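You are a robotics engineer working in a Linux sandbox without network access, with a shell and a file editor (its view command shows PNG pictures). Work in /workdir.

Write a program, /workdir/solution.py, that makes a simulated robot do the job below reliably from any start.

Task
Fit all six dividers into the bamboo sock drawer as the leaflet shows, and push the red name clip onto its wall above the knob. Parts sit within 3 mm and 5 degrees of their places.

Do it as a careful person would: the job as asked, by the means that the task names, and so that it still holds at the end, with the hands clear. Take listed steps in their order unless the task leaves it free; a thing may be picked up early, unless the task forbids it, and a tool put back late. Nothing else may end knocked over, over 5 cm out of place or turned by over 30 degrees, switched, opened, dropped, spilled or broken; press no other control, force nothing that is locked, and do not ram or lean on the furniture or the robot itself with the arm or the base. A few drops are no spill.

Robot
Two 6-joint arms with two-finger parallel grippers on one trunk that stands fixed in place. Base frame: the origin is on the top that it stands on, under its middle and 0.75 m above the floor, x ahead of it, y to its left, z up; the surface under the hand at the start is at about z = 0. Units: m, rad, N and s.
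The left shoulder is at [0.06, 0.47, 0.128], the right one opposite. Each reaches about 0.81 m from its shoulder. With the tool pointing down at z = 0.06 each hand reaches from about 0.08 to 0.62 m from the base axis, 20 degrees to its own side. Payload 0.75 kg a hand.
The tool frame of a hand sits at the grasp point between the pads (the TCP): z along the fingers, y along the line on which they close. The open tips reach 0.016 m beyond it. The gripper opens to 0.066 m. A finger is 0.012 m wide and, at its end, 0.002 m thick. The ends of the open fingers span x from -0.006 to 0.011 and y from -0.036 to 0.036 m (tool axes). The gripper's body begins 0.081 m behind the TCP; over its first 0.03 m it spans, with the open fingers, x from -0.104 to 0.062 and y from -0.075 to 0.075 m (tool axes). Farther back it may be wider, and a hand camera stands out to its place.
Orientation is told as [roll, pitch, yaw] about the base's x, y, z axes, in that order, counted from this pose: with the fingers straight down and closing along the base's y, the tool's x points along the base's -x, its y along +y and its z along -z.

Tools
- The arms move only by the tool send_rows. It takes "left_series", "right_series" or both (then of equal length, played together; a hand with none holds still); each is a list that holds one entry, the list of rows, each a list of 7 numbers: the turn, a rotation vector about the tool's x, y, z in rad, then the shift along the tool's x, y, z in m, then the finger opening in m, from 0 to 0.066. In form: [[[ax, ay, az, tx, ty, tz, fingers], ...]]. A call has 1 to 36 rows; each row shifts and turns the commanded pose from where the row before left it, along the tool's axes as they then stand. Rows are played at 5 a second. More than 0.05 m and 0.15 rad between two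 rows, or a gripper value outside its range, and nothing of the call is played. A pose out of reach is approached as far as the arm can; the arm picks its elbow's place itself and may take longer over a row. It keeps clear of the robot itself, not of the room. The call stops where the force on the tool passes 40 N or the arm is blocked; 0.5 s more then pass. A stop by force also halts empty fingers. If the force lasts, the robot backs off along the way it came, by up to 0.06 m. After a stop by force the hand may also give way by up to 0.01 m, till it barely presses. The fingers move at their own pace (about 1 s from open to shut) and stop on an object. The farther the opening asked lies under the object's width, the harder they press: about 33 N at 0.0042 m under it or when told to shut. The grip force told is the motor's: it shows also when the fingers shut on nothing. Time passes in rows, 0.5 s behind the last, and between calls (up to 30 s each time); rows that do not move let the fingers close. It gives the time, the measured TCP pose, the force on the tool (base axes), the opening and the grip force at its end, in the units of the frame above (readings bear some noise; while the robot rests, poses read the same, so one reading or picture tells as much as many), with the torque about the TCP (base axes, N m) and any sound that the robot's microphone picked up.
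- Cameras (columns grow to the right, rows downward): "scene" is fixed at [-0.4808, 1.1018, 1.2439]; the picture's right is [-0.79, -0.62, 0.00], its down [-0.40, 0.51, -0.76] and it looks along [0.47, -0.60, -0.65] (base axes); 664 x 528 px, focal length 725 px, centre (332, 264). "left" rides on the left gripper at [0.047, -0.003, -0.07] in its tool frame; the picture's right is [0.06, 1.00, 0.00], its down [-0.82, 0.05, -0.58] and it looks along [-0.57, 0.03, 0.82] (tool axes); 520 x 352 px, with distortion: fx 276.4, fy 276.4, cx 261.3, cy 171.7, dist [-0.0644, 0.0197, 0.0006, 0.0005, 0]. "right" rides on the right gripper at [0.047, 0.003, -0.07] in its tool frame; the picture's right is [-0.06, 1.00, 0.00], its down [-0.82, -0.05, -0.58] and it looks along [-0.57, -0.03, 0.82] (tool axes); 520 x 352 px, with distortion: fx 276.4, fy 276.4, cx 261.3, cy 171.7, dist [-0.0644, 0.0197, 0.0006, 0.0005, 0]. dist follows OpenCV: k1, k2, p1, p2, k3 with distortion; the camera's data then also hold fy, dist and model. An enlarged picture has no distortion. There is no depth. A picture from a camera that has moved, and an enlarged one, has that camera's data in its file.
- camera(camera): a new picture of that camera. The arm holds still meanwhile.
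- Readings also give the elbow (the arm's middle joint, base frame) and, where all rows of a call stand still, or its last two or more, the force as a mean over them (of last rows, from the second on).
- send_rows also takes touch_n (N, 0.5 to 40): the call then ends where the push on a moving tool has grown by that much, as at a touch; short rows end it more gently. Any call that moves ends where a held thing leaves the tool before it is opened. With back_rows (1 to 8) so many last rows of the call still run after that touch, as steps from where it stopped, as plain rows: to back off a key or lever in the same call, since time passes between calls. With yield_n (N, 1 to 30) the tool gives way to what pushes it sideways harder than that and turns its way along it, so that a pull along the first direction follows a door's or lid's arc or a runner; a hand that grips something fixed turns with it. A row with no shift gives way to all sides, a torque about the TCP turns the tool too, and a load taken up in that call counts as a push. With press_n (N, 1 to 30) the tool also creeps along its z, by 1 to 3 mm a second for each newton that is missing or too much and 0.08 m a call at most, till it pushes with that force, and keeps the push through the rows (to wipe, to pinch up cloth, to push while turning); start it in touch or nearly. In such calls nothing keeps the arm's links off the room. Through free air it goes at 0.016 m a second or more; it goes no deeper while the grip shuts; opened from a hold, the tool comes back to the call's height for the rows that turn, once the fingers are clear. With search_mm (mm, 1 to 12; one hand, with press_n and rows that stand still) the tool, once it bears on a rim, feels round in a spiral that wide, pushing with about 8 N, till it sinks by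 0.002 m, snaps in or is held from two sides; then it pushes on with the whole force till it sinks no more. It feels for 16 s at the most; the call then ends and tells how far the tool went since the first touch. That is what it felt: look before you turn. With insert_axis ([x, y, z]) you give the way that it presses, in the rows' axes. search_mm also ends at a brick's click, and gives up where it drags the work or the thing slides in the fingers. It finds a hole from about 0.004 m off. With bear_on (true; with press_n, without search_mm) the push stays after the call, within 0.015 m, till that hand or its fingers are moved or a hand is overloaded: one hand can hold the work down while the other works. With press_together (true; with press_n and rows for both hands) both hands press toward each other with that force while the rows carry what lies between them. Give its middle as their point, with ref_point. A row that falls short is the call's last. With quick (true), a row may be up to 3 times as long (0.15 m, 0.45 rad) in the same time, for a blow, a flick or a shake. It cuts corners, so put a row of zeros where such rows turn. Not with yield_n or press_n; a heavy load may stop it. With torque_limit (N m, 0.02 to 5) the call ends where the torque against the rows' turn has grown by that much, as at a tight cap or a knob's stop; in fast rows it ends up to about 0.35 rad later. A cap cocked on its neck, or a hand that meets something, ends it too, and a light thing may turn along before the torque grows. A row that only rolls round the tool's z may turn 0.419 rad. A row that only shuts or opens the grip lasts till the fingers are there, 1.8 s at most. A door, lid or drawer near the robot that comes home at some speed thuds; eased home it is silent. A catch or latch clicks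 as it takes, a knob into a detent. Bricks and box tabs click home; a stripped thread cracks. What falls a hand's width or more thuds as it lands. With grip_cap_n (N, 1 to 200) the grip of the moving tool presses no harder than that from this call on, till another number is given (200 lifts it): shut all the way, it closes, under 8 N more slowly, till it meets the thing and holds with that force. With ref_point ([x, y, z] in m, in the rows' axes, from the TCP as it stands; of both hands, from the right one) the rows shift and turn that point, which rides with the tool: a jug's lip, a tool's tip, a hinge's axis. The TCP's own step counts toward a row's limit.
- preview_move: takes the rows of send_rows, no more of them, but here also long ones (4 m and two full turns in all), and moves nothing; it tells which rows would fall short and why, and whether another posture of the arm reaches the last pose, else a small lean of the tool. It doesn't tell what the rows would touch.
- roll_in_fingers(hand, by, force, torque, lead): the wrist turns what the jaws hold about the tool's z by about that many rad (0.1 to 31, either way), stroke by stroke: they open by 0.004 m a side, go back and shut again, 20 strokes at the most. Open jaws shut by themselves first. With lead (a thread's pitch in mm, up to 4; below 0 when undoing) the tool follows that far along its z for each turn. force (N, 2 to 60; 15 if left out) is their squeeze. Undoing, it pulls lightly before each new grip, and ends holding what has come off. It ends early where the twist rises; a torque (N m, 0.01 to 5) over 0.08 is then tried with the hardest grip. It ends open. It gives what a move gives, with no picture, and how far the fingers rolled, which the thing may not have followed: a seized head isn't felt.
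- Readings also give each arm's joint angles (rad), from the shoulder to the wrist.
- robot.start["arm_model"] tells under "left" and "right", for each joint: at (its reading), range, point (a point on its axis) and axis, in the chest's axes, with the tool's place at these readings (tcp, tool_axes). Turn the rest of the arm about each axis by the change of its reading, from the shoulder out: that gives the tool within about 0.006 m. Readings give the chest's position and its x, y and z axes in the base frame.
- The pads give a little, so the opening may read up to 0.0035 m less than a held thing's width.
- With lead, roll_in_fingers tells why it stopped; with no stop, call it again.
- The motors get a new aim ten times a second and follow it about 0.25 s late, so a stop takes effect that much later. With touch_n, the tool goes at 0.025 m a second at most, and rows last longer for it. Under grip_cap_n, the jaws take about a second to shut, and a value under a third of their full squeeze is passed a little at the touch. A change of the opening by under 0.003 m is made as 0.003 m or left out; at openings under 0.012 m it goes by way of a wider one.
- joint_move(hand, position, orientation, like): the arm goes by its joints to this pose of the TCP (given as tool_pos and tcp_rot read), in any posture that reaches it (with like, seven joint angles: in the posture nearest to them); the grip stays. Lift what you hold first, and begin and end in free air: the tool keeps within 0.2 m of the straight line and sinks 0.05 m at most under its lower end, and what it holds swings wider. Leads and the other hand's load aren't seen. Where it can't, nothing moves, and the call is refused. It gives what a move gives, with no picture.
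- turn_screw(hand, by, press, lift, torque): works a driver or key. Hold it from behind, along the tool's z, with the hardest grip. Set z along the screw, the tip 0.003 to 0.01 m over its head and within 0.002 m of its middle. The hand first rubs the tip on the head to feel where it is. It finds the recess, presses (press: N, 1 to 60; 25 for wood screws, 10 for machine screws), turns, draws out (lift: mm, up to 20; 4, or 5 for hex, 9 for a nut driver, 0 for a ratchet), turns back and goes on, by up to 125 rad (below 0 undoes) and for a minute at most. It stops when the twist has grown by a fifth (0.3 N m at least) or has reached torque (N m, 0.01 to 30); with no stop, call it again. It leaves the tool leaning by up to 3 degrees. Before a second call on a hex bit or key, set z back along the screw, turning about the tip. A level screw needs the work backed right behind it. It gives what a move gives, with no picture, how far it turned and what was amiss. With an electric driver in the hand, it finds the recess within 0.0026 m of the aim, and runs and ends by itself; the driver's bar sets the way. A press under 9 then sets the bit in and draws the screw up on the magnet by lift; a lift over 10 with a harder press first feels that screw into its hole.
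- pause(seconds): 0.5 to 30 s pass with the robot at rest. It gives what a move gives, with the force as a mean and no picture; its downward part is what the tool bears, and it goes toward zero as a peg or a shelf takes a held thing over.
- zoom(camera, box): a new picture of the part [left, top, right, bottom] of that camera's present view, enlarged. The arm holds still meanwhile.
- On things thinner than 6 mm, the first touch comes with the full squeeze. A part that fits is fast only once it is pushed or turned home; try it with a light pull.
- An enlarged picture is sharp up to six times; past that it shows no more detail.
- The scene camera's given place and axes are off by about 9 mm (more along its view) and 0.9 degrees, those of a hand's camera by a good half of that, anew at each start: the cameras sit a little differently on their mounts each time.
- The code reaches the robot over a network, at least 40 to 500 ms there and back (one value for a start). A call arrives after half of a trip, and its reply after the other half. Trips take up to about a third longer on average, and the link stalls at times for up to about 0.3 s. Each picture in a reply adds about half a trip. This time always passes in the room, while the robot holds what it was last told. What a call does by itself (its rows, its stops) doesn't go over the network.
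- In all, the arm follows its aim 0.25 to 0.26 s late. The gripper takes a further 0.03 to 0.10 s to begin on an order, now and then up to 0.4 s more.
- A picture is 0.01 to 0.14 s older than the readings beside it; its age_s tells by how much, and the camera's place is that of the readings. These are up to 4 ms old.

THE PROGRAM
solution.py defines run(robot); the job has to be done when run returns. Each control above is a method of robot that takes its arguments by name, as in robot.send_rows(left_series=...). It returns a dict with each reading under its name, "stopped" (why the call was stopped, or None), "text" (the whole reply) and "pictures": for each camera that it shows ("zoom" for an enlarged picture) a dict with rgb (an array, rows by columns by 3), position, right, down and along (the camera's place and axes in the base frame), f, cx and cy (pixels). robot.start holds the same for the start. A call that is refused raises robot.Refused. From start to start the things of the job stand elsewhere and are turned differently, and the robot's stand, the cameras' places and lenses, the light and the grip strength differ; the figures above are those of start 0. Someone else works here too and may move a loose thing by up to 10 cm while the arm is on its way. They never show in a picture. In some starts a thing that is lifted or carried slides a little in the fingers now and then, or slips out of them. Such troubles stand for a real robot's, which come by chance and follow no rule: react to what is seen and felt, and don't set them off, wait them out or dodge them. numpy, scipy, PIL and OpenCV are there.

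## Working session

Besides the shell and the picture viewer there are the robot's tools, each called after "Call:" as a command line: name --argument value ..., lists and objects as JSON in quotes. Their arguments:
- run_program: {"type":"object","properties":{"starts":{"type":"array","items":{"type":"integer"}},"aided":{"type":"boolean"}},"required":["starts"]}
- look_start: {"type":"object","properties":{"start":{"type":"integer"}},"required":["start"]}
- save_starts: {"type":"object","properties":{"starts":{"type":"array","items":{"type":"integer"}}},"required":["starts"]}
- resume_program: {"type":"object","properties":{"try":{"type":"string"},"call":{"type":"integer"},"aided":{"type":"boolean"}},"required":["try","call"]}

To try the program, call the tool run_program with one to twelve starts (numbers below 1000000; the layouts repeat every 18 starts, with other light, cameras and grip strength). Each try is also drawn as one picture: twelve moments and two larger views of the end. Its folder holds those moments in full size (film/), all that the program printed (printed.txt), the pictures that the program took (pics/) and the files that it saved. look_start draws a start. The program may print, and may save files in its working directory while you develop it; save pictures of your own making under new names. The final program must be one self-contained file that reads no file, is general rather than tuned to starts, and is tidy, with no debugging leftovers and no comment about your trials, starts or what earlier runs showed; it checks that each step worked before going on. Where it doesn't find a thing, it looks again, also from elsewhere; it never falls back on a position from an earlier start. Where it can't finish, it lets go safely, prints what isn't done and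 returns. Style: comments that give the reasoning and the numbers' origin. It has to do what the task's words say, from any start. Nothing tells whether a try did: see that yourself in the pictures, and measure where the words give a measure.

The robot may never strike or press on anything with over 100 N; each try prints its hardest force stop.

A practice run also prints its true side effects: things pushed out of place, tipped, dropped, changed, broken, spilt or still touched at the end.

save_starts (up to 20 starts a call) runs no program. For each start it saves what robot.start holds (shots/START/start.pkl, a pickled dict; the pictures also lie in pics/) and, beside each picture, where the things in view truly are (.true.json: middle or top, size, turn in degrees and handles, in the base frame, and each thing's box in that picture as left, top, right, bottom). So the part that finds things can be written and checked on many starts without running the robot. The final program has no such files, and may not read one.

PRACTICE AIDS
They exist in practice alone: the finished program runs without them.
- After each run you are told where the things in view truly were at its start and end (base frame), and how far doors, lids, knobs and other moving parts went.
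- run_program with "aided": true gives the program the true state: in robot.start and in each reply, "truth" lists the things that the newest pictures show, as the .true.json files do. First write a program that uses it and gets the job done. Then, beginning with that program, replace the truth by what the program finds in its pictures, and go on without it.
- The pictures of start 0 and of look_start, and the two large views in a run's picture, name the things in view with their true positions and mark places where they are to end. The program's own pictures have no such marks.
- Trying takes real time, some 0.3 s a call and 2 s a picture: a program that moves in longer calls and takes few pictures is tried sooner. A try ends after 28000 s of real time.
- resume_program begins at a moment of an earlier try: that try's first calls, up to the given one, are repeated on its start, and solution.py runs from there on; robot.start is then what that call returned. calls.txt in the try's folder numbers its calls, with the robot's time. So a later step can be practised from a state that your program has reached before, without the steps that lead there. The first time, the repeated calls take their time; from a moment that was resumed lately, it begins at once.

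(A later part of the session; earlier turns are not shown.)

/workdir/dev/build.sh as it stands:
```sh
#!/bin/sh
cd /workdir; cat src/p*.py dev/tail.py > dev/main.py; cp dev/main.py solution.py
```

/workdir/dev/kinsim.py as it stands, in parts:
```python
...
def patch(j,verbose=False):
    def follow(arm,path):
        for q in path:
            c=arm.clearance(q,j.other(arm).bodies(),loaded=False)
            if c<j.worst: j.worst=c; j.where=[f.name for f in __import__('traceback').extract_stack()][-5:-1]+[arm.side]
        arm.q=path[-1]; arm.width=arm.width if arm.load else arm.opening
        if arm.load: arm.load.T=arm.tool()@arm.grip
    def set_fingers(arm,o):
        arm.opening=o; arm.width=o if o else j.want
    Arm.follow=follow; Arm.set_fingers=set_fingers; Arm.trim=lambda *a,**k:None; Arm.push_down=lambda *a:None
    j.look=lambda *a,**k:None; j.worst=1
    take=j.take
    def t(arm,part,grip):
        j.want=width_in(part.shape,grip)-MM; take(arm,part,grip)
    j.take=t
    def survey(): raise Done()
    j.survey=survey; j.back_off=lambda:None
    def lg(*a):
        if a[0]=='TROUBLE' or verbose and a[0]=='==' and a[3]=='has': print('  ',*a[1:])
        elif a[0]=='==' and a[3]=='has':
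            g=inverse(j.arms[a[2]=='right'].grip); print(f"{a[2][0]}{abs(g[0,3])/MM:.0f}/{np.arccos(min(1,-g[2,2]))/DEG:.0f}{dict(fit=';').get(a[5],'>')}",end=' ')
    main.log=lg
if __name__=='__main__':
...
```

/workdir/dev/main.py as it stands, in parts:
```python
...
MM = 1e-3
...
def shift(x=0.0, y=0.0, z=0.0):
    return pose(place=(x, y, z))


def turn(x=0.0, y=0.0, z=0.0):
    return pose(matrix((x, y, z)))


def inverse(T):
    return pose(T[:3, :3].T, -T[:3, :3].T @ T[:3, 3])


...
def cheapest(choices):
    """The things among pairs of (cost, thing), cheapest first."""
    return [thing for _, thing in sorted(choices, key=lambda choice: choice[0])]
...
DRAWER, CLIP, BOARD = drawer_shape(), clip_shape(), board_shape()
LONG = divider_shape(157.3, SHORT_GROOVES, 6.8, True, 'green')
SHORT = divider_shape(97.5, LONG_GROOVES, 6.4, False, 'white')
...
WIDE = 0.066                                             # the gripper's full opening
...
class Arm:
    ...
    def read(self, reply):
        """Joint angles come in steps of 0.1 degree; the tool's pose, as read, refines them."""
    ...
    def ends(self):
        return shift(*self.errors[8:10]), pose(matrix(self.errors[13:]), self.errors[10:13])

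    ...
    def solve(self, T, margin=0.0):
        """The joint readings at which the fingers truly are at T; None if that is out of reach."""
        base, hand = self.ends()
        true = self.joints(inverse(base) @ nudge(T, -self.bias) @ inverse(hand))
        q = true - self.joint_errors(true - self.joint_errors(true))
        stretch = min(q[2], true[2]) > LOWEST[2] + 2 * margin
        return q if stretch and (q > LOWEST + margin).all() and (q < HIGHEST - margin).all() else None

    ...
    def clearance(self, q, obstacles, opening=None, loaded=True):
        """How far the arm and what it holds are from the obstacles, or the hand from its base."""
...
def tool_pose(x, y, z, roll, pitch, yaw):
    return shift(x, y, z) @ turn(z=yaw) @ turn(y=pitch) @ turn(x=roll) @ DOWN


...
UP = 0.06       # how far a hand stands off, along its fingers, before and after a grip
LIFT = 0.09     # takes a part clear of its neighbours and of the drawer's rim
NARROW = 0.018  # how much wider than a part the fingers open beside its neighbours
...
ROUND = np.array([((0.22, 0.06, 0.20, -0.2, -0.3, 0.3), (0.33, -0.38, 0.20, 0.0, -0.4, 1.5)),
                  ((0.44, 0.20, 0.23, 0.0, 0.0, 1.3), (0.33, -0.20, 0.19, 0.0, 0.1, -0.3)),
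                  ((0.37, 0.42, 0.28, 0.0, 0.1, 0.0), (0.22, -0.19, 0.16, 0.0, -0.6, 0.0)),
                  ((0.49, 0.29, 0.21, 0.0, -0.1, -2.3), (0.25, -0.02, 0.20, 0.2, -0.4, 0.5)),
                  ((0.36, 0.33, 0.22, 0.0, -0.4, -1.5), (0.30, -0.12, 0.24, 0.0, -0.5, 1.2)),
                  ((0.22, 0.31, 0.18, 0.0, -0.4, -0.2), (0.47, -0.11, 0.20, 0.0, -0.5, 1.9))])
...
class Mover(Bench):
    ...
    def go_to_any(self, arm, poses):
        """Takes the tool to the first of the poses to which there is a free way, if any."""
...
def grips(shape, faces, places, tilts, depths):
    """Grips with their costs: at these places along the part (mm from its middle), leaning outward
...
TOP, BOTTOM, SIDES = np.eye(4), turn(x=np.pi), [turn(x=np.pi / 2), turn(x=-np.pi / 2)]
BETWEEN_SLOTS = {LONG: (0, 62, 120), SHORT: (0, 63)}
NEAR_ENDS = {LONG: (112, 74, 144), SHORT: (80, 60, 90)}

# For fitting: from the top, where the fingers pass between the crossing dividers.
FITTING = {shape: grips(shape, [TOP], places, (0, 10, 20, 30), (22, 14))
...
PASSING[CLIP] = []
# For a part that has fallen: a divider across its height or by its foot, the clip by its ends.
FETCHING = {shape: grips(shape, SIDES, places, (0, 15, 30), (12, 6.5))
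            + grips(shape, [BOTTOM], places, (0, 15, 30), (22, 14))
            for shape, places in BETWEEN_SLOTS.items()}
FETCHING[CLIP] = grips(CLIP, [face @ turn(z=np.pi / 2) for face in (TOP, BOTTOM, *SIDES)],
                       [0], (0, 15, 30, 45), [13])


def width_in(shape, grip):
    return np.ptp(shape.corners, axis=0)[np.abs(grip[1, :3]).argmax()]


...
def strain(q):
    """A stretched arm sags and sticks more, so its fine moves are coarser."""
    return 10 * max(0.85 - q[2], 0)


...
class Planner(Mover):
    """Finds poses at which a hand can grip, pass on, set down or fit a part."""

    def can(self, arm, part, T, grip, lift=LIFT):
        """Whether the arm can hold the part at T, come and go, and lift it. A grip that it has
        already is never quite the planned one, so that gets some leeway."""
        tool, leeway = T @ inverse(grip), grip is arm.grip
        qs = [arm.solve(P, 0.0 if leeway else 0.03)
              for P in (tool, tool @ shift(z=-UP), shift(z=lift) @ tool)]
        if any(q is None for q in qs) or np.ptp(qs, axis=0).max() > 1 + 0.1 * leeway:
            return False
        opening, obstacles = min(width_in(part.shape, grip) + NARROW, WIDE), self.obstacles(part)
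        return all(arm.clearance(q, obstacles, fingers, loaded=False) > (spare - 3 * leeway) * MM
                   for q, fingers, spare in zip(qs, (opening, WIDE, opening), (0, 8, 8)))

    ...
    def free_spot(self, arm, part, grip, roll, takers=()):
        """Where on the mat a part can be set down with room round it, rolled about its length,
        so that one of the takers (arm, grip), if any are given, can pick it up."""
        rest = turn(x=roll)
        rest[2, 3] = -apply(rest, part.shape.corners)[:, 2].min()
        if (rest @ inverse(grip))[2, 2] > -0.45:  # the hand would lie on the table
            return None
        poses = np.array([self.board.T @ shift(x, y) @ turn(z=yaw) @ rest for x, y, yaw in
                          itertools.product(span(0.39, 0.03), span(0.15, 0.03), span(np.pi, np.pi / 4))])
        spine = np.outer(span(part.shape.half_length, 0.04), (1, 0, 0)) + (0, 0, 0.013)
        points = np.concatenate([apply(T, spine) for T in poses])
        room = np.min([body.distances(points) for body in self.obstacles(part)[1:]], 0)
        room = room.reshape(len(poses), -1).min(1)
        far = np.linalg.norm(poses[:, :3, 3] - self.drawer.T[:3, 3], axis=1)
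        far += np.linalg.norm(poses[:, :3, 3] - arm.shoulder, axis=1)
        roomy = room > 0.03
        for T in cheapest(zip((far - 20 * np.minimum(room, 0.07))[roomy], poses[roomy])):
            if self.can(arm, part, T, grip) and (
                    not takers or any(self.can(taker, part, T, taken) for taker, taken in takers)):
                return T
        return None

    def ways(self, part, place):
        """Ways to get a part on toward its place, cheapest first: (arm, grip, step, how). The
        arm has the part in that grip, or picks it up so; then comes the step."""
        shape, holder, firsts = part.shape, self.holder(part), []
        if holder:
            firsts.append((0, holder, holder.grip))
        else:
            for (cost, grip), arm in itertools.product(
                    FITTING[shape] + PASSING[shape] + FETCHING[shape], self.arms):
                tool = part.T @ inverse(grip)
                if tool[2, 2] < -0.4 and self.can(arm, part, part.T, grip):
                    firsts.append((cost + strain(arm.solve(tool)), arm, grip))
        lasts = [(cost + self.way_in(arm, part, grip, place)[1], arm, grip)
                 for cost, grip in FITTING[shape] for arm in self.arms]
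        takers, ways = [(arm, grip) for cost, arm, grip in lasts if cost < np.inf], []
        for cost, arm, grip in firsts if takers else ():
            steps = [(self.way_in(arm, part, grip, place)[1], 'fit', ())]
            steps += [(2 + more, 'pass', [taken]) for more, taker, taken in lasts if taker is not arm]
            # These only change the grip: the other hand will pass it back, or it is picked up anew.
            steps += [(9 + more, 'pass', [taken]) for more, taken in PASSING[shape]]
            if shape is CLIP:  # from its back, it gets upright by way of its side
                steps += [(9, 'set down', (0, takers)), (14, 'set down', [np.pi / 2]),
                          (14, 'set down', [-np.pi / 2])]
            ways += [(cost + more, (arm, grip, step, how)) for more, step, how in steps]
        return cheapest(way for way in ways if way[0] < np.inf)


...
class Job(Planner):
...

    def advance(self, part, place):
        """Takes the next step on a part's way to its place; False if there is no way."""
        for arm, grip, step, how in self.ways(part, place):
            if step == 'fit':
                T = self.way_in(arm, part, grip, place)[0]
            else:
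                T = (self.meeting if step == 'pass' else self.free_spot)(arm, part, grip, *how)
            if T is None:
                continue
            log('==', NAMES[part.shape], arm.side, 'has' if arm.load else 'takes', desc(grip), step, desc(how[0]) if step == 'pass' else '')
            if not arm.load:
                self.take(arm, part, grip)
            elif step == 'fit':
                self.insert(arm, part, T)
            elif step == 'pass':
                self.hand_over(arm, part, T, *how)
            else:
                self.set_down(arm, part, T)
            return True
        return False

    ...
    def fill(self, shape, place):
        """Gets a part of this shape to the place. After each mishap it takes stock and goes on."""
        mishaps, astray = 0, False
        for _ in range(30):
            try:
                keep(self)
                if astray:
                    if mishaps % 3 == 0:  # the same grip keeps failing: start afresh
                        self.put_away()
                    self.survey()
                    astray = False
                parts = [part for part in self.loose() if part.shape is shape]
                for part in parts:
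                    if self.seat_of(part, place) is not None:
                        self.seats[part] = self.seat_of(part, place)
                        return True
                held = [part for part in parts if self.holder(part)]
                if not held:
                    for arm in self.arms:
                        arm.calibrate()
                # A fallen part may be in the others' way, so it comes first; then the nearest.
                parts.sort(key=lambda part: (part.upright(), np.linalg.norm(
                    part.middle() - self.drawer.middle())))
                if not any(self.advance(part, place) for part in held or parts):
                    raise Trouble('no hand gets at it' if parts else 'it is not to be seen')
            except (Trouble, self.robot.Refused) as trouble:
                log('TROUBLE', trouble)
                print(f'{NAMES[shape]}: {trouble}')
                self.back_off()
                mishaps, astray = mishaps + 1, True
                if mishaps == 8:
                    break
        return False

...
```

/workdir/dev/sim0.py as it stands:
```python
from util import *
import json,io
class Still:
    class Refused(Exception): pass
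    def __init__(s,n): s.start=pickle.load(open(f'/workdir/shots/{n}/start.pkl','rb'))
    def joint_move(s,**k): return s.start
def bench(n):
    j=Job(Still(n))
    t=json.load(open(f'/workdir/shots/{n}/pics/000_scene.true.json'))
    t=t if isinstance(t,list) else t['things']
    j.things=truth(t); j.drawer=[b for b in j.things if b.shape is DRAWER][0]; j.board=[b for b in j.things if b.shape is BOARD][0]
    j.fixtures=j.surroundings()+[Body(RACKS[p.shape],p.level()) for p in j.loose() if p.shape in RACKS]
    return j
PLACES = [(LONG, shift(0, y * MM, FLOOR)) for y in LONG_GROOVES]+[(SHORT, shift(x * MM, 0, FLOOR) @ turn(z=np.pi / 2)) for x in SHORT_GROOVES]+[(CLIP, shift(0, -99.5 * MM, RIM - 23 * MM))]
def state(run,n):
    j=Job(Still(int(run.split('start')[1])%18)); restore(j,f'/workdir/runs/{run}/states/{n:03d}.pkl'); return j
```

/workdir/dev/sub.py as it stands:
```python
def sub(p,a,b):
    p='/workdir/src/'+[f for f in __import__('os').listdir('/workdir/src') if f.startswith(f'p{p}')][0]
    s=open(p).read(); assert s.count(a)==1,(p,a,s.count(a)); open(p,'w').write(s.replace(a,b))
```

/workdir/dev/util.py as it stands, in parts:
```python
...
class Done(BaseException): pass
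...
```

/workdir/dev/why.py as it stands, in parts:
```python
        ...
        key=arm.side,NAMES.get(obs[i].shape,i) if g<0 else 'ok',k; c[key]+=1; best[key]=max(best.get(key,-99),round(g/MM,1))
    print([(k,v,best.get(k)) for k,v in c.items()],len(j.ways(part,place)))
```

```bash
cd /workdir/dev && python3 - <<'E'
from sub import sub
sub(7,'''FETCHING = {shape: grips(shape, SIDES, places, (0, 15, 30), (12, 6.5))
            + grips(shape, [BOTTOM], places, (0, 15, 30), (22, 14))
            for shape, places in BETWEEN_SLOTS.items()}
FETCHING[CLIP] = grips(CLIP, [face @ turn(z=np.pi / 2) for face in (TOP, BOTTOM, *SIDES)],
                       [0], (0, 15, 30, 45), [13])
''','''FETCHING = {shape: grips(shape, SIDES, places, (0, 15, 30, 45), (12, 6.5))
            + grips(shape, [BOTTOM, TOP], places, (0, 15, 30), (22, 14))
            for shape, places in ALL_ALONG.items()}
FETCHING[CLIP] = grips(CLIP, [face @ turn(z=angle) for face in (TOP, BOTTOM, *SIDES)
                              for angle in (np.pi / 2, 0)], [0], (0, 15, 30, 45), [13])
''')
sub(7,'''# For a part that has fallen: a divider across its height or by its foot, the clip by its ends.
''','''# For a part that has fallen: a divider across its height or by either edge, the clip any way.
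''')
sub(7,'''NEAR_ENDS = {LONG: (112, 74, 144), SHORT: (80, 60, 90)}
''','''NEAR_ENDS = {LONG: (112, 74, 144), SHORT: (80, 60, 90)}
ALL_ALONG = {LONG: (0, 50, 74, 118, 145), SHORT: (0, 16, 48, 66, 87)}
''')
sub(7,'''    def can(self, arm, part, T, grip, lift=LIFT):
        """Whether the arm can hold the part at T, come and go, and lift it. A grip that it has
        already is never quite the planned one, so that gets some leeway."""
        tool, leeway = T @ inverse(grip), grip is arm.grip
        qs = [arm.solve(P, 0.0 if leeway else 0.03)
              for P in (tool, tool @ shift(z=-UP), shift(z=lift) @ tool)]
        if any(q is None for q in qs) or np.ptp(qs, axis=0).max() > 1 + 0.1 * leeway:
            return False
        opening, obstacles = min(width_in(part.shape, grip) + NARROW, WIDE), self.obstacles(part)
        return all(arm.clearance(q, obstacles, fingers, loaded=False) > (spare - 3 * leeway) * MM
''','''    def can(self, arm, part, T, grip, lift=LIFT, leeway=0):
        """Whether the arm can hold the part at T, come and go, and lift it. The hand's model is
        oversize, and may overlap things by leeway (mm). A grip that the arm has already is never
        quite the planned one, so that gets some leeway too."""
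        tool, leeway = T @ inverse(grip), 3 if grip is arm.grip else leeway
        qs = [arm.solve(P, 0.0 if leeway else 0.03)
              for P in (tool, tool @ shift(z=-UP), shift(z=lift) @ tool)]
        if any(q is None for q in qs) or np.ptp(qs, axis=0).max() > (1.1 if leeway else 1):
            return False
        opening, obstacles = min(width_in(part.shape, grip) + NARROW, WIDE), self.obstacles(part)
        return all(arm.clearance(q, obstacles, fingers, loaded=False) > (spare - leeway) * MM
''')
sub(7,"def ways(self, part, place):","def ways(self, part, place, leeway):")
sub(7,"self.can(arm, part, part.T, grip):","self.can(arm, part, part.T, grip, LIFT, leeway):")
sub(7,'''                    firsts.append((cost + strain(arm.solve(tool)), arm, grip))
''','''                    chance = self.random.uniform(0, max(self.mishaps - 1, 0))  # vary what fails
                    firsts.append((cost + strain(arm.solve(tool)) + chance, arm, grip))
''')
sub(7,'''        takers, ways = [(arm, grip) for cost, arm, grip in lasts if cost < np.inf], []
''','''        takers, ways = [(arm, grip) for cost, arm, grip in lasts if cost < np.inf], []
        righters = [(arm, grip) for _, grip in FETCHING[shape] for arm in self.arms
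                    if -0.8 < grip[2, 2] < -0.45]  # these can stand it up from its side
''')
sub(7,'''                steps += [(9, 'set down', (0, takers)), (14, 'set down', [np.pi / 2]),
                          (14, 'set down', [-np.pi / 2])]
''','''                steps += [(9, 'set down', (0, takers))]
                steps += [(14, 'set down', (k * np.pi / 2, righters)) for k in (-1, 1)]
''')
sub(7,'''        for T in cheapest(zip((far - 20 * np.minimum(room, 0.07))[roomy], poses[roomy])):
            if self.can(arm, part, T, grip) and (
                    not takers or any(self.can(taker, part, T, taken) for taker, taken in takers)):
                return T
''','''        for T in cheapest(zip((far - 20 * np.minimum(room, 0.07))[roomy], poses[roomy])):
            if self.can(arm, part, T, grip) and any(
                    self.can(taker, part, T, taken) for taker, taken in takers or [(arm, grip)]):
                return T
''')
sub(7,'''    """Finds poses at which a hand can grip, pass on, set down or fit a part."""
''','''    """Finds poses at which a hand can grip, pass on, set down or fit a part."""

    mishaps = 0  # with the place that is being filled
''')
sub(8,"def advance(self, part, place):","def advance(self, part, place, leeway):")
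sub(8,"self.ways(part, place):","self.ways(part, place, leeway):")
sub(8,"        mishaps, astray = 0, False","        self.mishaps, astray = 0, False")
sub(8,"if mishaps % 3","if self.mishaps % 3")
sub(8,"""                mishaps, astray = mishaps + 1, True
                if mishaps == 8:""","""                self.mishaps, astray = self.mishaps + 1, True
                if self.mishaps == 8:""")
sub(8,"                if not any(self.advance(part, place) for part in held or parts):","""                if not any(self.advance(part, place, leeway)
                           for leeway in (0, 3, 6) for part in held or parts):""")
s=open('kinsim.py').read().replace("def survey(): raise Done()","def survey(): [j.go_to_any(a,[tool_pose(*p)]) for pair in ROUND[-2:] for a,p in zip(j.arms,pair) if not a.load]").replace("print('  ',*a[1:])","print('!'+str(a[1])[:22],end=' ')").replace("    main.log=lg","    main.log=lg; main.print=lambda *a,**k:None"); open('kinsim.py','w').write(s)
s=open('why.py').read().replace("j.ways(part,place)","j.ways(part,place,0)"); open('why.py','w').write(s)
E
sh build.sh; (timeout 570 python3 drop.py 4 9 13 18 26 32 > /tmp/a0 2>&1 &  timeout 570 python3 drop.py 39 55 64 69 7 15 > /tmp/a1 2>&1; wait); cat /tmp/a0 /tmp/a1 | cut -c1-330
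```

```text
4 carry short 5 mid [-126    9   75] z 71 77 up [ 0. -1.  0.] : r7/90> l63/0; OK 3s
9 lift short 2 mid [-176 -148   14] z 11 17 up [0. 1. 0.] : r89/60> l0/0; r19/90> l63/0; OK 8s
13 carry name  6 mid [  -9 -179    9] z 0 18 up [ 0. -1. -0.] : l0/90> l0/90> l0/90> l0/90> l0/90> l0/90> l0/90> l0/90> l0/90> l0/90> l0/90> l0/90> l0/90> l0/90> l0/90> FAIL 24s
18 carry name  6 mid [-192  -69    9] z 0 18 up [0. 1. 0.] : l3/90> l0/45> l0/0; OK 4s
26 lift name  6 mid [-26 374   9] z 0 18 up [ 0. -1.  0.] : l0/105> l0/90> l0/90> l0/90> l0/90> l0/90> l0/90> l0/90> l0/90> l0/90> l0/90> l0/90> l0/90> l0/90> l0/90> FAIL 24s
32 carry name  6 mid [  24 -243    9] z 0 18 up [-0.  1. -0.] : l0/90> l0/90> l0/90> l0/90> l0/90> l0/90> l0/90> l0/90> l0/90> l0/90> l0/90> l0/90> l0/90> l0/90> l0/90> FAIL 16s
39 carry name  6 mid [-65 177   9] z 0 18 up [-0.  1.  0.] : l0/90> l0/120> r3/20; OK 3s
55 carry name  6 mid [-135 -218    9] z 0 18 up [0. 1. 0.] : l0/90> l0/90> l0/90> l0/90> l0/90> l0/90> l0/90> l0/90> l0/90> l0/90> l0/90> l0/90> l0/90> l0/90> l0/90> FAIL 26s
64 carry short 3 mid [ 30 161   9] z 0 18 up [ 0.  -1.  -0.2] : r65/30; r5/30; !no hand gets at it !no hand gets at it !no hand gets at it !no hand gets at it !no hand gets at it !no hand gets at it !no hand gets at it !no hand gets at it l7/45> l0/0; FAIL 22s
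69 carry long  0 mid [  2 -51  44] z 11 77 up [ 0.2  1.  -0. ] : l0/0; r57/90> l0/0; OK 7s
7 carry name  6 mid [  0 -57  21] z 11 30 up [-0. -1.  0.] : !no hand gets at it !no hand gets at it !no hand gets at it !no hand gets at it !no hand gets at it !no hand gets at it !no hand gets at it !no hand gets at it FAIL 5s
15 carry name  6 mid [-130  -50   25] z 11 37 up [ 0.  0. -1.] : !no hand gets at it !no hand gets at it !no hand gets at it !no hand gets at it !no hand gets at it !no hand gets at it !no hand gets at it !no hand gets at it FAIL 4s
```

```bash
cd /workdir && ls && wc -l src/*.py dev/tail.py && cat src/p1_geometry.py src/p2_shapes.py
```

```text
dev
pics
runs
shots
solution.py
src
src_v13
src_v15
src_v16
start0
    93 src/p1_geometry.py
   213 src/p2_shapes.py
   476 src/p3_vision.py
   259 src/p4_arm.py
   334 src/p5_bench.py
   147 src/p6_moves.py
   173 src/p7_plan.py
   251 src/p8_job.py
    68 dev/tail.py
  2014 total
"""Fits six dividers into the sock drawer and pushes the name clip onto its front wall.

The leaflet's order: two long dividers (slots up), four short ones across them (slots down),
then the clip above the knob.

The grooves leave about a millimetre of play, while the arms are off by a centimetre and some
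degrees. So everything rests on fitting the parts' known outlines to pictures: first to map
the table and to calibrate both arms, then to measure each held part against the drawer while
the free hand watches from the side.
"""
import contextlib
import functools
import itertools

import cv2
import numpy as np
from scipy.optimize import least_squares
from scipy.spatial.transform import Rotation

MM = 1e-3
DEG = np.pi / 180


class Trouble(Exception):
    """A step did not work."""


# ---------------------------------------------------------------------------------------------
# Poses (4 x 4 matrices)
# ---------------------------------------------------------------------------------------------

def pose(rotation=np.eye(3), place=(0, 0, 0)):
    T = np.eye(4)
    T[:3, :3], T[:3, 3] = rotation, place
    return T


def matrix(vector):
    return cv2.Rodrigues(np.array(vector, float))[0]


def rotvec(R):
    axis = np.array([R[2, 1] - R[1, 2], R[0, 2] - R[2, 0], R[1, 0] - R[0, 1]]) / 2
    sin, cos = np.linalg.norm(axis), (np.trace(R) - 1) / 2
    if sin < 1e-6:
        return axis if cos > 0 else cv2.Rodrigues(np.array(R))[0].ravel()
    return axis * np.arctan2(sin, cos) / sin


def shift(x=0.0, y=0.0, z=0.0):
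    return pose(place=(x, y, z))


def turn(x=0.0, y=0.0, z=0.0):
    return pose(matrix((x, y, z)))


def inverse(T):
    return pose(T[:3, :3].T, -T[:3, :3].T @ T[:3, 3])


def apply(T, points):
    return np.asarray(points) @ T[:3, :3].T + T[:3, 3]


def nudge(T, step):
    """T shifted by step[:3] and turned about its own origin by step[3:], in base axes."""
    return pose(matrix(step[3:]) @ T[:3, :3], T[:3, 3] + step[:3])


def offset(T, origin):
    """The step with which nudge takes origin to T."""
    return np.r_[T[:3, 3] - origin[:3, 3], rotvec(T[:3, :3] @ origin[:3, :3].T)]


def heading(T):
    return np.arctan2(T[1, 0], T[0, 0])


def unit(vectors):
    return vectors / (np.linalg.norm(vectors, axis=-1, keepdims=True) + 1e-12)


def span(reach, step):
    """Evenly spaced values from -reach to reach, zero among them."""
    return np.linspace(-reach, reach, 2 * int(np.ceil(reach / step - 1e-9)) + 1)




def cheapest(choices):
    """The things among pairs of (cost, thing), cheapest first."""
    return [thing for _, thing in sorted(choices, key=lambda choice: choice[0])]
# ---------------------------------------------------------------------------------------------
# What the things look like. Sizes are in mm, measured on the parts in enlarged pictures. Each
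# thing's origin is the middle of its foot, with x along its length and z up.
# ---------------------------------------------------------------------------------------------

# Typical RGB of each material's upward and sideward faces. Only the ratios between neighbouring
# faces are used, which neither exposure nor a colour cast changes.
COLOURS = {
    'beyond': ((150, 150, 140), (150, 150, 140)),
    'mat': ((125, 125, 125), (125, 125, 125)),
    'table': ((185, 135, 92), (150, 100, 60)),
    'ply': ((205, 160, 100), (150, 105, 60)),
    'block': ((140, 100, 70), (90, 60, 40)),
    'bamboo': ((245, 205, 125), (175, 125, 55)),
    'floor': ((220, 172, 102), (175, 125, 55)),
    'groove': ((140, 100, 50), (100, 65, 25)),
    'green': ((120, 200, 175), (55, 125, 105)),
    'white': ((235, 235, 235), (160, 160, 152)),
    'red': ((215, 90, 75), (150, 45, 40)),
    'hollow': ((120, 40, 35), (85, 25, 22)),
    'dark': ((55, 50, 47), (45, 42, 40)),
}
MATERIAL = {name: i for i, name in enumerate(COLOURS)}
# Log brightness, red against green and green against blue. The last two weigh more, because
# shadows hardly change them.
SHADE_AXES = np.array([[1 / 3, 1.5, 0], [1 / 3, -1.5, 1.2], [1 / 3, 0, -1.2]], np.float32)


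def shade(rgb):
    return np.log(np.asarray(rgb, np.float32) + 12) @ SHADE_AXES


SHADES = shade(list(COLOURS.values()))

MAT_Z = 8.5 * MM                      # top of the work board, above the table
RIM, FLOOR = 72 * MM, 12 * MM         # the drawer's, above its foot
LONG_GROOVES = (-32, 32)              # across the drawer; also the short dividers' slots
SHORT_GROOVES = (-93, -31, 31, 93)    # along the drawer; also the long dividers' slots
STEM = np.array([0, -107, 30]) * MM   # inside the knob's stem, just off the front wall


class Shape:
    """A solid made of boxes, with points a millimetre apart along its telling edges."""

    def __init__(self, boxes, edges=()):
        sides = np.array([box[:3] for box in boxes], float) * MM
        self.low, self.high = sides.min(2), sides.max(2)
        self.material = np.array([MATERIAL[box[3]] for box in boxes])
        self.corners = np.array(list(itertools.product(*zip(self.low.min(0), self.high.max(0)))))
        self.half_length, self.half_width, self.height = self.high.max(0)
        self.hues = SHADES[self.material[0], :, 1:]
        if edges:
            ends = np.array([[[v[k] if isinstance(v, tuple) else v for v in edge] for k in (0, 1)]
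                             for edge in edges], float) * MM
            along = ends[:, 1] - ends[:, 0]
            counts = np.round(np.linalg.norm(along, axis=1) / MM).astype(int)
            edge = np.repeat(np.arange(len(edges)), counts)
            self.count = counts[edge]
            self.rank = np.concatenate([np.arange(n) - n // 2 for n in counts])
            fraction = (self.rank + self.count // 2 + 0.5) / self.count
            self.points = ends[edge, 0] + fraction[:, None] * along[edge]
            self.tangents = unit(along[edge])
            self.axis = np.abs(self.tangents).argmax(1)


def drawer_shape():
    """330 x 210 x 72, on 4.5 mm feet; 6 mm walls with a 5 mm lining that has 6.2 mm grooves."""
    boxes, edges = [((-164, 164), (-104, 104), (4.5, 12), 'floor')], []
    walls = ((165, 105, SHORT_GROOVES, False), (105, 165, LONG_GROOVES, True))
    for (half, out, grooves, swap), s in itertools.product(walls, (-1, 1)):
        outer, back, inner = s * out, s * (out - 6), s * (out - 11)
        wall = [((-half, half), (outer, back), (4.5, 72), 'bamboo')]
        lines = [((2 - half, half - 2), outer, z) for z in (4.5, 72)]
        lines.append((s * half * (-1 if swap else 1), outer, (5, 70)))
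        cuts = [6 - half] + [g + k * 3.1 for g in grooves for k in (-1, 1)] + [half - 6]
        for a, b in zip(cuts[::2], cuts[1::2]):
            wall.append(((a, b), (back, inner), (4.5, 72), 'bamboo'))
            lines += [((a + 7, b - 7), inner, z) for z in (12, 72)]
        for g in grooves:  # a thin skin gives each groove its shadowed colour
            wall.append(((g - 3.1, g + 3.1), (back, back - s * 0.05), (12, 71.9), 'groove'))
            for k in (-1, 1):
                wall.append(((g + k * 3.1, g + k * 3.05), (back, inner + s * 0.05), (12, 71.9),
                             'groove'))
                lines.append((g + k * 3.1, inner, (16, 67)))
        boxes += [(b[1], b[0], *b[2:]) if swap else b for b in wall]
        edges += [(e[1], e[0], e[2]) if swap else e for e in lines]
    return Shape(boxes, edges)


def divider_shape(half, slots, slot_width, slots_up, material):
    """5 thick and 58 high, with slots 30 deep. Edges stop short of the chamfered corners."""
    back, root, mouth, way = (0, 28, 58, 1) if slots_up else (58, 30, 0, -1)
    flanks = [g + k * slot_width / 2 for g in slots for k in (-1, 1)]
    cuts = [-half] + flanks + [half]
    teeth = list(zip(cuts[::2], cuts[1::2]))
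    boxes = [((-half, half), (-2.5, 2.5), (back, root), material)]
    boxes += [(tooth, (-2.5, 2.5), (0, 58), material) for tooth in teeth]
    edges = [(x, (-1.5, 1.5), 58) for x in (-half, half)]
    for y in (-2.5, 2.5):
        edges += [((4 - half, half - 4), y, back)] + [((a + 4, b - 4), y, mouth) for a, b in teeth]
        edges += [(x, y, (5, 56)) for x in (-half, half)]
        edges += [(x, y, (root + 2 * way, mouth - 6 * way)) for x in flanks]
        edges += [((g - 2, g + 2), y, root) for g in slots]
    return Shape(boxes, edges)


def clip_shape():
    """A channel 48 x 18 x 26, open below, with a label of 40 x 15 on both sides."""
    boxes, edges = [((-24, 24), (-9, 9), (23, 26), 'red')], []
    for s in (-1, 1):
        boxes += [((-24, 24), (9 * s, 5.9 * s), (0, 26), 'red'),
                  ((-20, 20), (9 * s, 9.05 * s), (6, 21), 'white'),
                  ((-23.9, 23.9), (5.9 * s, 5.85 * s), (0.1, 23), 'hollow'),
                  ((-23.9, 23.9), (5.9 * s, 0), (22.95, 23), 'hollow')]
        edges += [((-23, 23), 9 * s, z) for z in (0, 26)]
        edges += [((-23, 23), 5.9 * s, 0), (24 * s, (-8, 8), 26)]
        edges += [((-19, 19), 9.05 * s, z) for z in (6, 21)] + [(24 * s, (-5, 5), 23)]
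        for k in (-1, 1):
            edges += [(24 * k, 9 * s, (1, 25)), (24 * k, 5.9 * s, (4, 22)),
                      (20 * k, 9.05 * s, (7, 20))]
    return Shape(boxes, edges)


def board_shape():
    """A grey mat of 856 x 376 with a plywood border, and the table round it."""
    boxes = [((-428, 428), (-188, 188), (-1, 0), 'mat'),
             ((-440, 440), (-200, 200), (-8.5, -1), 'ply'),
             ((-1200, 1200), (-450, 450), (-30, -8.5), 'table')]
    edges = [e for s in (-1, 1) for e in (((-425, 425), 188 * s, 0), (428 * s, (-185, 185), 0))]
    return Shape(boxes, edges)


def hand_shape(opening):
    """The gripper in its tool frame, a little oversize: it serves to tell what it hides."""
    boxes = [((-25, 25), (-78, 78), (-118, -76)), ((-35, 35), (-35, 35), (-230, -118)),
             ((-115, -35), (-30, 30), (-160, -90)), ((20, 66), (-11, 11), (-96, -84))]
    for s in (-1, 1):
        inner = opening / 2 / MM - 0.5
        boxes.append(((-32, 32), (s * inner, s * (inner + 24)), (-76, -45)))
        for back in (4, 8, 13, 19, 26, 34, 46, 62):  # the fingers taper toward their tips
            outer = inner + min(3 + 0.45 * back, 24)
            boxes.append(((-2.5 - 0.36 * back, 10 + 0.2 * back), (s * inner, s * outer),
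                          (17 - back, 17 - 0.7 * back + 3)))
    return Shape([(*box, 'dark') for box in boxes])


DRAWER, CLIP, BOARD = drawer_shape(), clip_shape(), board_shape()
LONG = divider_shape(157.3, SHORT_GROOVES, 6.8, True, 'green')
SHORT = divider_shape(97.5, LONG_GROOVES, 6.4, False, 'white')
NAMES = {BOARD: 'board', DRAWER: 'drawer', LONG: 'long divider', SHORT: 'short divider',
         CLIP: 'name clip'}
RACKS = {shape: Shape([((s * x - 12, s * x + 12), (-13, 13), (0, 12), 'block') for s in (-1, 1)])
         for shape, x in ((LONG, 100), (SHORT, 64))}  # the blocks in which the dividers stand
KNOB = Shape([((-15, 15), (-126, -105), (15, 45), 'dark')])
UPPER_ARM = Shape([((-30, 30), (-30, 30), (0, 300), 'dark'),
                   ((-60, 60), (-60, 60), (-90, 70), 'dark'),
                   ((-35, 85), (-56, 56), (245, 335), 'dark')])
FOREARM = Shape([((-30, 30), (-45, 45), (0, 330), 'dark')])


class Body:
    """A shape at a pose; distances to it count as shorter by berth."""

    def __init__(self, shape, T, berth=0.0):
        self.shape, self.T, self.berth = shape, T, berth

    def corners(self):
        return apply(self.T, self.shape.corners)

    def middle(self):
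        return self.corners().mean(0)

    def upright(self):
        return self.T[2, 2] > 0.99 and abs(self.T[2, 3] - MAT_Z) < 4 * MM

    def level(self):
        """Its pose if it stands exactly upright on the mat."""
        return shift(*self.T[:2, 3], MAT_Z) @ turn(z=heading(self.T))

    def distances(self, points):
        local = apply(inverse(self.T), points)[:, None]
        outside = np.maximum(np.maximum(self.shape.low - local, local - self.shape.high), 0)
        return np.sqrt((outside ** 2).sum(2).min(1)) - self.berth


def cast(origin, rays, bodies):
    """For each ray: how far along it the first body is, that body's number, the material there,
    and 1 for a side face."""
    depth = np.full(len(rays), np.inf)
    met, material, sideward = np.zeros((3, len(rays)), int)
    for number, body in enumerate(bodies, 1):
        R = body.T[:3, :3]
        start, local = (origin - body.T[:3, 3]) @ R, (rays @ R).astype(np.float32)
        slope = 1 / np.where(np.abs(local) < 1e-9, 1e-9, local)
        low, high = np.float32(body.shape.low - start), np.float32(body.shape.high - start)
        a, b = low.min(0) * slope, high.max(0) * slope
        leave = np.maximum(a, b).min(1)
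        i = np.flatnonzero((np.minimum(a, b).max(1) <= leave) & (leave > 0))
        if not len(i):
            continue
        a, b = (side.T[:, None, :] * slope[i].T[:, :, None] for side in (low, high))
        faces = np.minimum(a, b)
        enter = faces.max(0)
        enter[(enter > np.maximum(a, b).min(0)) | (enter <= 0)] = np.inf
        row, box = np.arange(len(i)), enter.argmin(1)
        axis = faces[:, row, box].argmax(0)
        nearer = enter[row, box] < depth[i]
        depth[i[nearer]], met[i[nearer]] = enter[row, box][nearer], number
        material[i[nearer]] = body.shape.material[box[nearer]]
        sideward[i[nearer]] = (-np.sign(local[i, axis]) * R[2, axis] < 0.7)[nearer]
    return depth, met, material, sideward
```

```bash
cd /workdir && cat src/p7_plan.py
```

```text
# ---------------------------------------------------------------------------------------------
# Choosing grips. A grip is the part's pose in the tool frame.
# ---------------------------------------------------------------------------------------------

def grips(shape, faces, places, tilts, depths):
    """Grips with their costs: at these places along the part (mm from its middle), leaning outward
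    by these tilts (degrees), with the fingertips so deep (mm). The best of each comes first.

    faces: turns of the part's axes, after which the hand comes down z and closes along y.
    """
    found, middle = [], shift(z=shape.height / 2)
    for face, (i, x), (j, tilt), (k, deep), flip, spin in itertools.product(
            faces, enumerate(places), enumerate(tilts), enumerate(depths), (0, np.pi), (0, np.pi)):
        if x or tilt or not spin:
            top = apply(inverse(middle @ face), shape.corners)[:, 2].max()
            # The hand leans about a point 6 mm from the tips, which is 10 mm beyond its origin.
            tool = (middle @ face @ turn(z=flip) @ shift(x * MM, 0, top + (6 - deep) * MM)
                    @ turn(y=tilt * DEG) @ turn(z=spin) @ shift(z=10 * MM) @ DOWN)
            found.append((0.4 * i + 0.25 * j + 0.6 * k, inverse(tool)))
    return found


TOP, BOTTOM, SIDES = np.eye(4), turn(x=np.pi), [turn(x=np.pi / 2), turn(x=-np.pi / 2)]
BETWEEN_SLOTS = {LONG: (0, 62, 120), SHORT: (0, 63)}
NEAR_ENDS = {LONG: (112, 74, 144), SHORT: (80, 60, 90)}
ALL_ALONG = {LONG: (0, 50, 74, 118, 145), SHORT: (0, 16, 48, 66, 87)}

# For fitting: from the top, where the fingers pass between the crossing dividers.
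FITTING = {shape: grips(shape, [TOP], places, (0, 10, 20, 30), (22, 14))
           for shape, places in BETWEEN_SLOTS.items()}
FITTING[CLIP] = grips(CLIP, [TOP], [0], (0, 10, 20, 30), [14])
# For passing from hand to hand: leaning out from an end, which leaves the middle free.
PASSING = {shape: grips(shape, [TOP, BOTTOM], places, (60, 50, 40, 30, 15), (18, 11))
           for shape, places in NEAR_ENDS.items()}
PASSING[CLIP] = []
# For a part that has fallen: a divider across its height or by either edge, the clip any way.
FETCHING = {shape: grips(shape, SIDES, places, (0, 15, 30, 45), (12, 6.5))
            + grips(shape, [BOTTOM, TOP], places, (0, 15, 30), (22, 14))
            for shape, places in ALL_ALONG.items()}
FETCHING[CLIP] = grips(CLIP, [face @ turn(z=angle) for face in (TOP, BOTTOM, *SIDES)
                              for angle in (np.pi / 2, 0)], [0], (0, 15, 30, 45), [13])


def width_in(shape, grip):
    return np.ptp(shape.corners, axis=0)[np.abs(grip[1, :3]).argmax()]


def squared(shape, grip):
    """A grip once the pads have centred the part and turned it parallel to them."""
    across = grip[:3, np.abs(grip[1, :3]).argmax()]
    T = pose(matrix(np.cross(across * np.sign(across[1]), (0, 1, 0)))) @ grip
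    return shift(y=-Body(shape, T).middle()[1]) @ T


def strain(q):
    """A stretched arm sags and sticks more, so its fine moves are coarser."""
    return 10 * max(0.85 - q[2], 0)


def hands_fit(shape, given, taken):
    """Whether a second hand can come and take a part that the first one holds."""
    hand, spheres = Body(hand_shape(width_in(shape, given)), inverse(given)), hand_spheres(WIDE)
    return all((hand.distances(apply(inverse(taken) @ shift(z=-back), spheres[:, :3]))
                - spheres[:, 3]).min() > 0.012 for back in (0, UP / 2, UP))


class Planner(Mover):
    """Finds poses at which a hand can grip, pass on, set down or fit a part."""

    mishaps = 0  # with the place that is being filled

    def can(self, arm, part, T, grip, lift=LIFT, leeway=0):
        """Whether the arm can hold the part at T, come and go, and lift it. The hand's model is
        oversize, and may overlap things by leeway (mm). A grip that the arm has already is never
        quite the planned one, so that gets some leeway too."""
        tool, leeway = T @ inverse(grip), 3 if grip is arm.grip else leeway
        qs = [arm.solve(P, 0.0 if leeway else 0.03)
              for P in (tool, tool @ shift(z=-UP), shift(z=lift) @ tool)]
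        if any(q is None for q in qs) or np.ptp(qs, axis=0).max() > (1.1 if leeway else 1):
            return False
        opening, obstacles = min(width_in(part.shape, grip) + NARROW, WIDE), self.obstacles(part)
        return all(arm.clearance(q, obstacles, fingers, loaded=False) > (spare - leeway) * MM
                   for q, fingers, spare in zip(qs, (opening, WIDE, opening), (0, 8, 8)))

    def way_in(self, arm, part, grip, place):
        """The place, turned end for end if that suits the arm better, and the strain there."""
        choices = []
        if grip[2, 2] < -0.8 and abs(grip[1, 1]) > 0.9:  # from the top, across the thickness
            for seat in (place, place @ turn(z=np.pi)):
                q = arm.solve(self.drawer.T @ seat @ inverse(grip))
                if q is not None:
                    choices.append((strain(q) + 0.01 * abs(q[5]), (seat, strain(q))))
        lift = RIM - place[2, 3] + 0.025
        return next((way for way in cheapest(choices)
                     if self.can(arm, part, self.drawer.T @ way[0], grip, lift)), (None, np.inf))

    def meeting(self, giver, part, given, taken):
        """Where in the air a part can pass from one hand to the other with the least ado."""
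        if not hands_fit(part.shape, given, taken):
            return None
        taker, choices = self.other(giver), []
        for lean in (0, 0.25, 0.5, 0.7):  # the taker points straight down, or both lean in part
            down = unit(lean * given[2, :3] + (1 - lean) * taken[2, :3])
            level = pose(Rotation.align_vectors([(0, 0, -1)], [down])[0].as_matrix())
            level = level @ shift(z=-part.shape.height / 2)
            for x, y, z, yaw in itertools.product((0.3, 0.38), (-0.06, 0.02, 0.1), (0.16, 0.21, 0.26),
                                                  np.arange(12) * np.pi / 6):
                T = shift(x, y, z) @ turn(z=yaw) @ level
                qs = [giver.solve(T @ inverse(given), 0.15), taker.solve(T @ inverse(taken), 0.15)]
                if all(q is not None for q in qs):
                    bent = np.square(np.array(qs) - (0, 0, 1.5, 0, 1.3, 0)) @ (1, 1, 1, 1, 1, 0.2)
                    choices.append((bent.sum() + 2 * lean + 5 * z, (T, qs)))
        obstacles = self.obstacles(part)
        for T, qs in cheapest(choices)[:60]:
            points = apply(T, part.shape.points[::12])
            if (min(body.distances(points).min() for body in obstacles) > 0.03
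                    and taker.clearance(qs[1], giver.bodies(qs[0])[:2], WIDE, loaded=False) > 0.02
                    and self.can(giver, part, T, given, 0) and self.can(taker, part, T, taken, 0)):
                return T
        return None

    def free_spot(self, arm, part, grip, roll, takers=()):
        """Where on the mat a part can be set down with room round it, rolled about its length,
        so that one of the takers (arm, grip), if any are given, can pick it up."""
        rest = turn(x=roll)
        rest[2, 3] = -apply(rest, part.shape.corners)[:, 2].min()
        if (rest @ inverse(grip))[2, 2] > -0.45:  # the hand would lie on the table
            return None
        poses = np.array([self.board.T @ shift(x, y) @ turn(z=yaw) @ rest for x, y, yaw in
                          itertools.product(span(0.39, 0.03), span(0.15, 0.03), span(np.pi, np.pi / 4))])
        spine = np.outer(span(part.shape.half_length, 0.04), (1, 0, 0)) + (0, 0, 0.013)
        points = np.concatenate([apply(T, spine) for T in poses])
        room = np.min([body.distances(points) for body in self.obstacles(part)[1:]], 0)
        room = room.reshape(len(poses), -1).min(1)
        far = np.linalg.norm(poses[:, :3, 3] - self.drawer.T[:3, 3], axis=1)
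        far += np.linalg.norm(poses[:, :3, 3] - arm.shoulder, axis=1)
        roomy = room > 0.03
        for T in cheapest(zip((far - 20 * np.minimum(room, 0.07))[roomy], poses[roomy])):
            if self.can(arm, part, T, grip) and any(
                    self.can(taker, part, T, taken) for taker, taken in takers or [(arm, grip)]):
                return T
        return None

    def ways(self, part, place, leeway):
        """Ways to get a part on toward its place, cheapest first: (arm, grip, step, how). The
        arm has the part in that grip, or picks it up so; then comes the step."""
        shape, holder, firsts = part.shape, self.holder(part), []
        if holder:
            firsts.append((0, holder, holder.grip))
        else:
            for (cost, grip), arm in itertools.product(
                    FITTING[shape] + PASSING[shape] + FETCHING[shape], self.arms):
                tool = part.T @ inverse(grip)
                if tool[2, 2] < -0.4 and self.can(arm, part, part.T, grip, LIFT, leeway):
                    chance = self.random.uniform(0, max(self.mishaps - 1, 0))  # vary what fails
                    firsts.append((cost + strain(arm.solve(tool)) + chance, arm, grip))
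        lasts = [(cost + self.way_in(arm, part, grip, place)[1], arm, grip)
                 for cost, grip in FITTING[shape] for arm in self.arms]
        takers, ways = [(arm, grip) for cost, arm, grip in lasts if cost < np.inf], []
        righters = [(arm, grip) for _, grip in FETCHING[shape] for arm in self.arms
                    if -0.8 < grip[2, 2] < -0.45]  # these can stand it up from its side
        for cost, arm, grip in firsts if takers else ():
            steps = [(self.way_in(arm, part, grip, place)[1], 'fit', ())]
            steps += [(2 + more, 'pass', [taken]) for more, taker, taken in lasts if taker is not arm]
            # These only change the grip: the other hand will pass it back, or it is picked up anew.
            steps += [(9 + more, 'pass', [taken]) for more, taken in PASSING[shape]]
            if shape is CLIP:  # from its back, it gets upright by way of its side
                steps += [(9, 'set down', (0, takers))]
                steps += [(14, 'set down', (k * np.pi / 2, righters)) for k in (-1, 1)]
            ways += [(cost + more, (arm, grip, step, how)) for more, step, how in steps]
        return cheapest(way for way in ways if way[0] < np.inf)
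```

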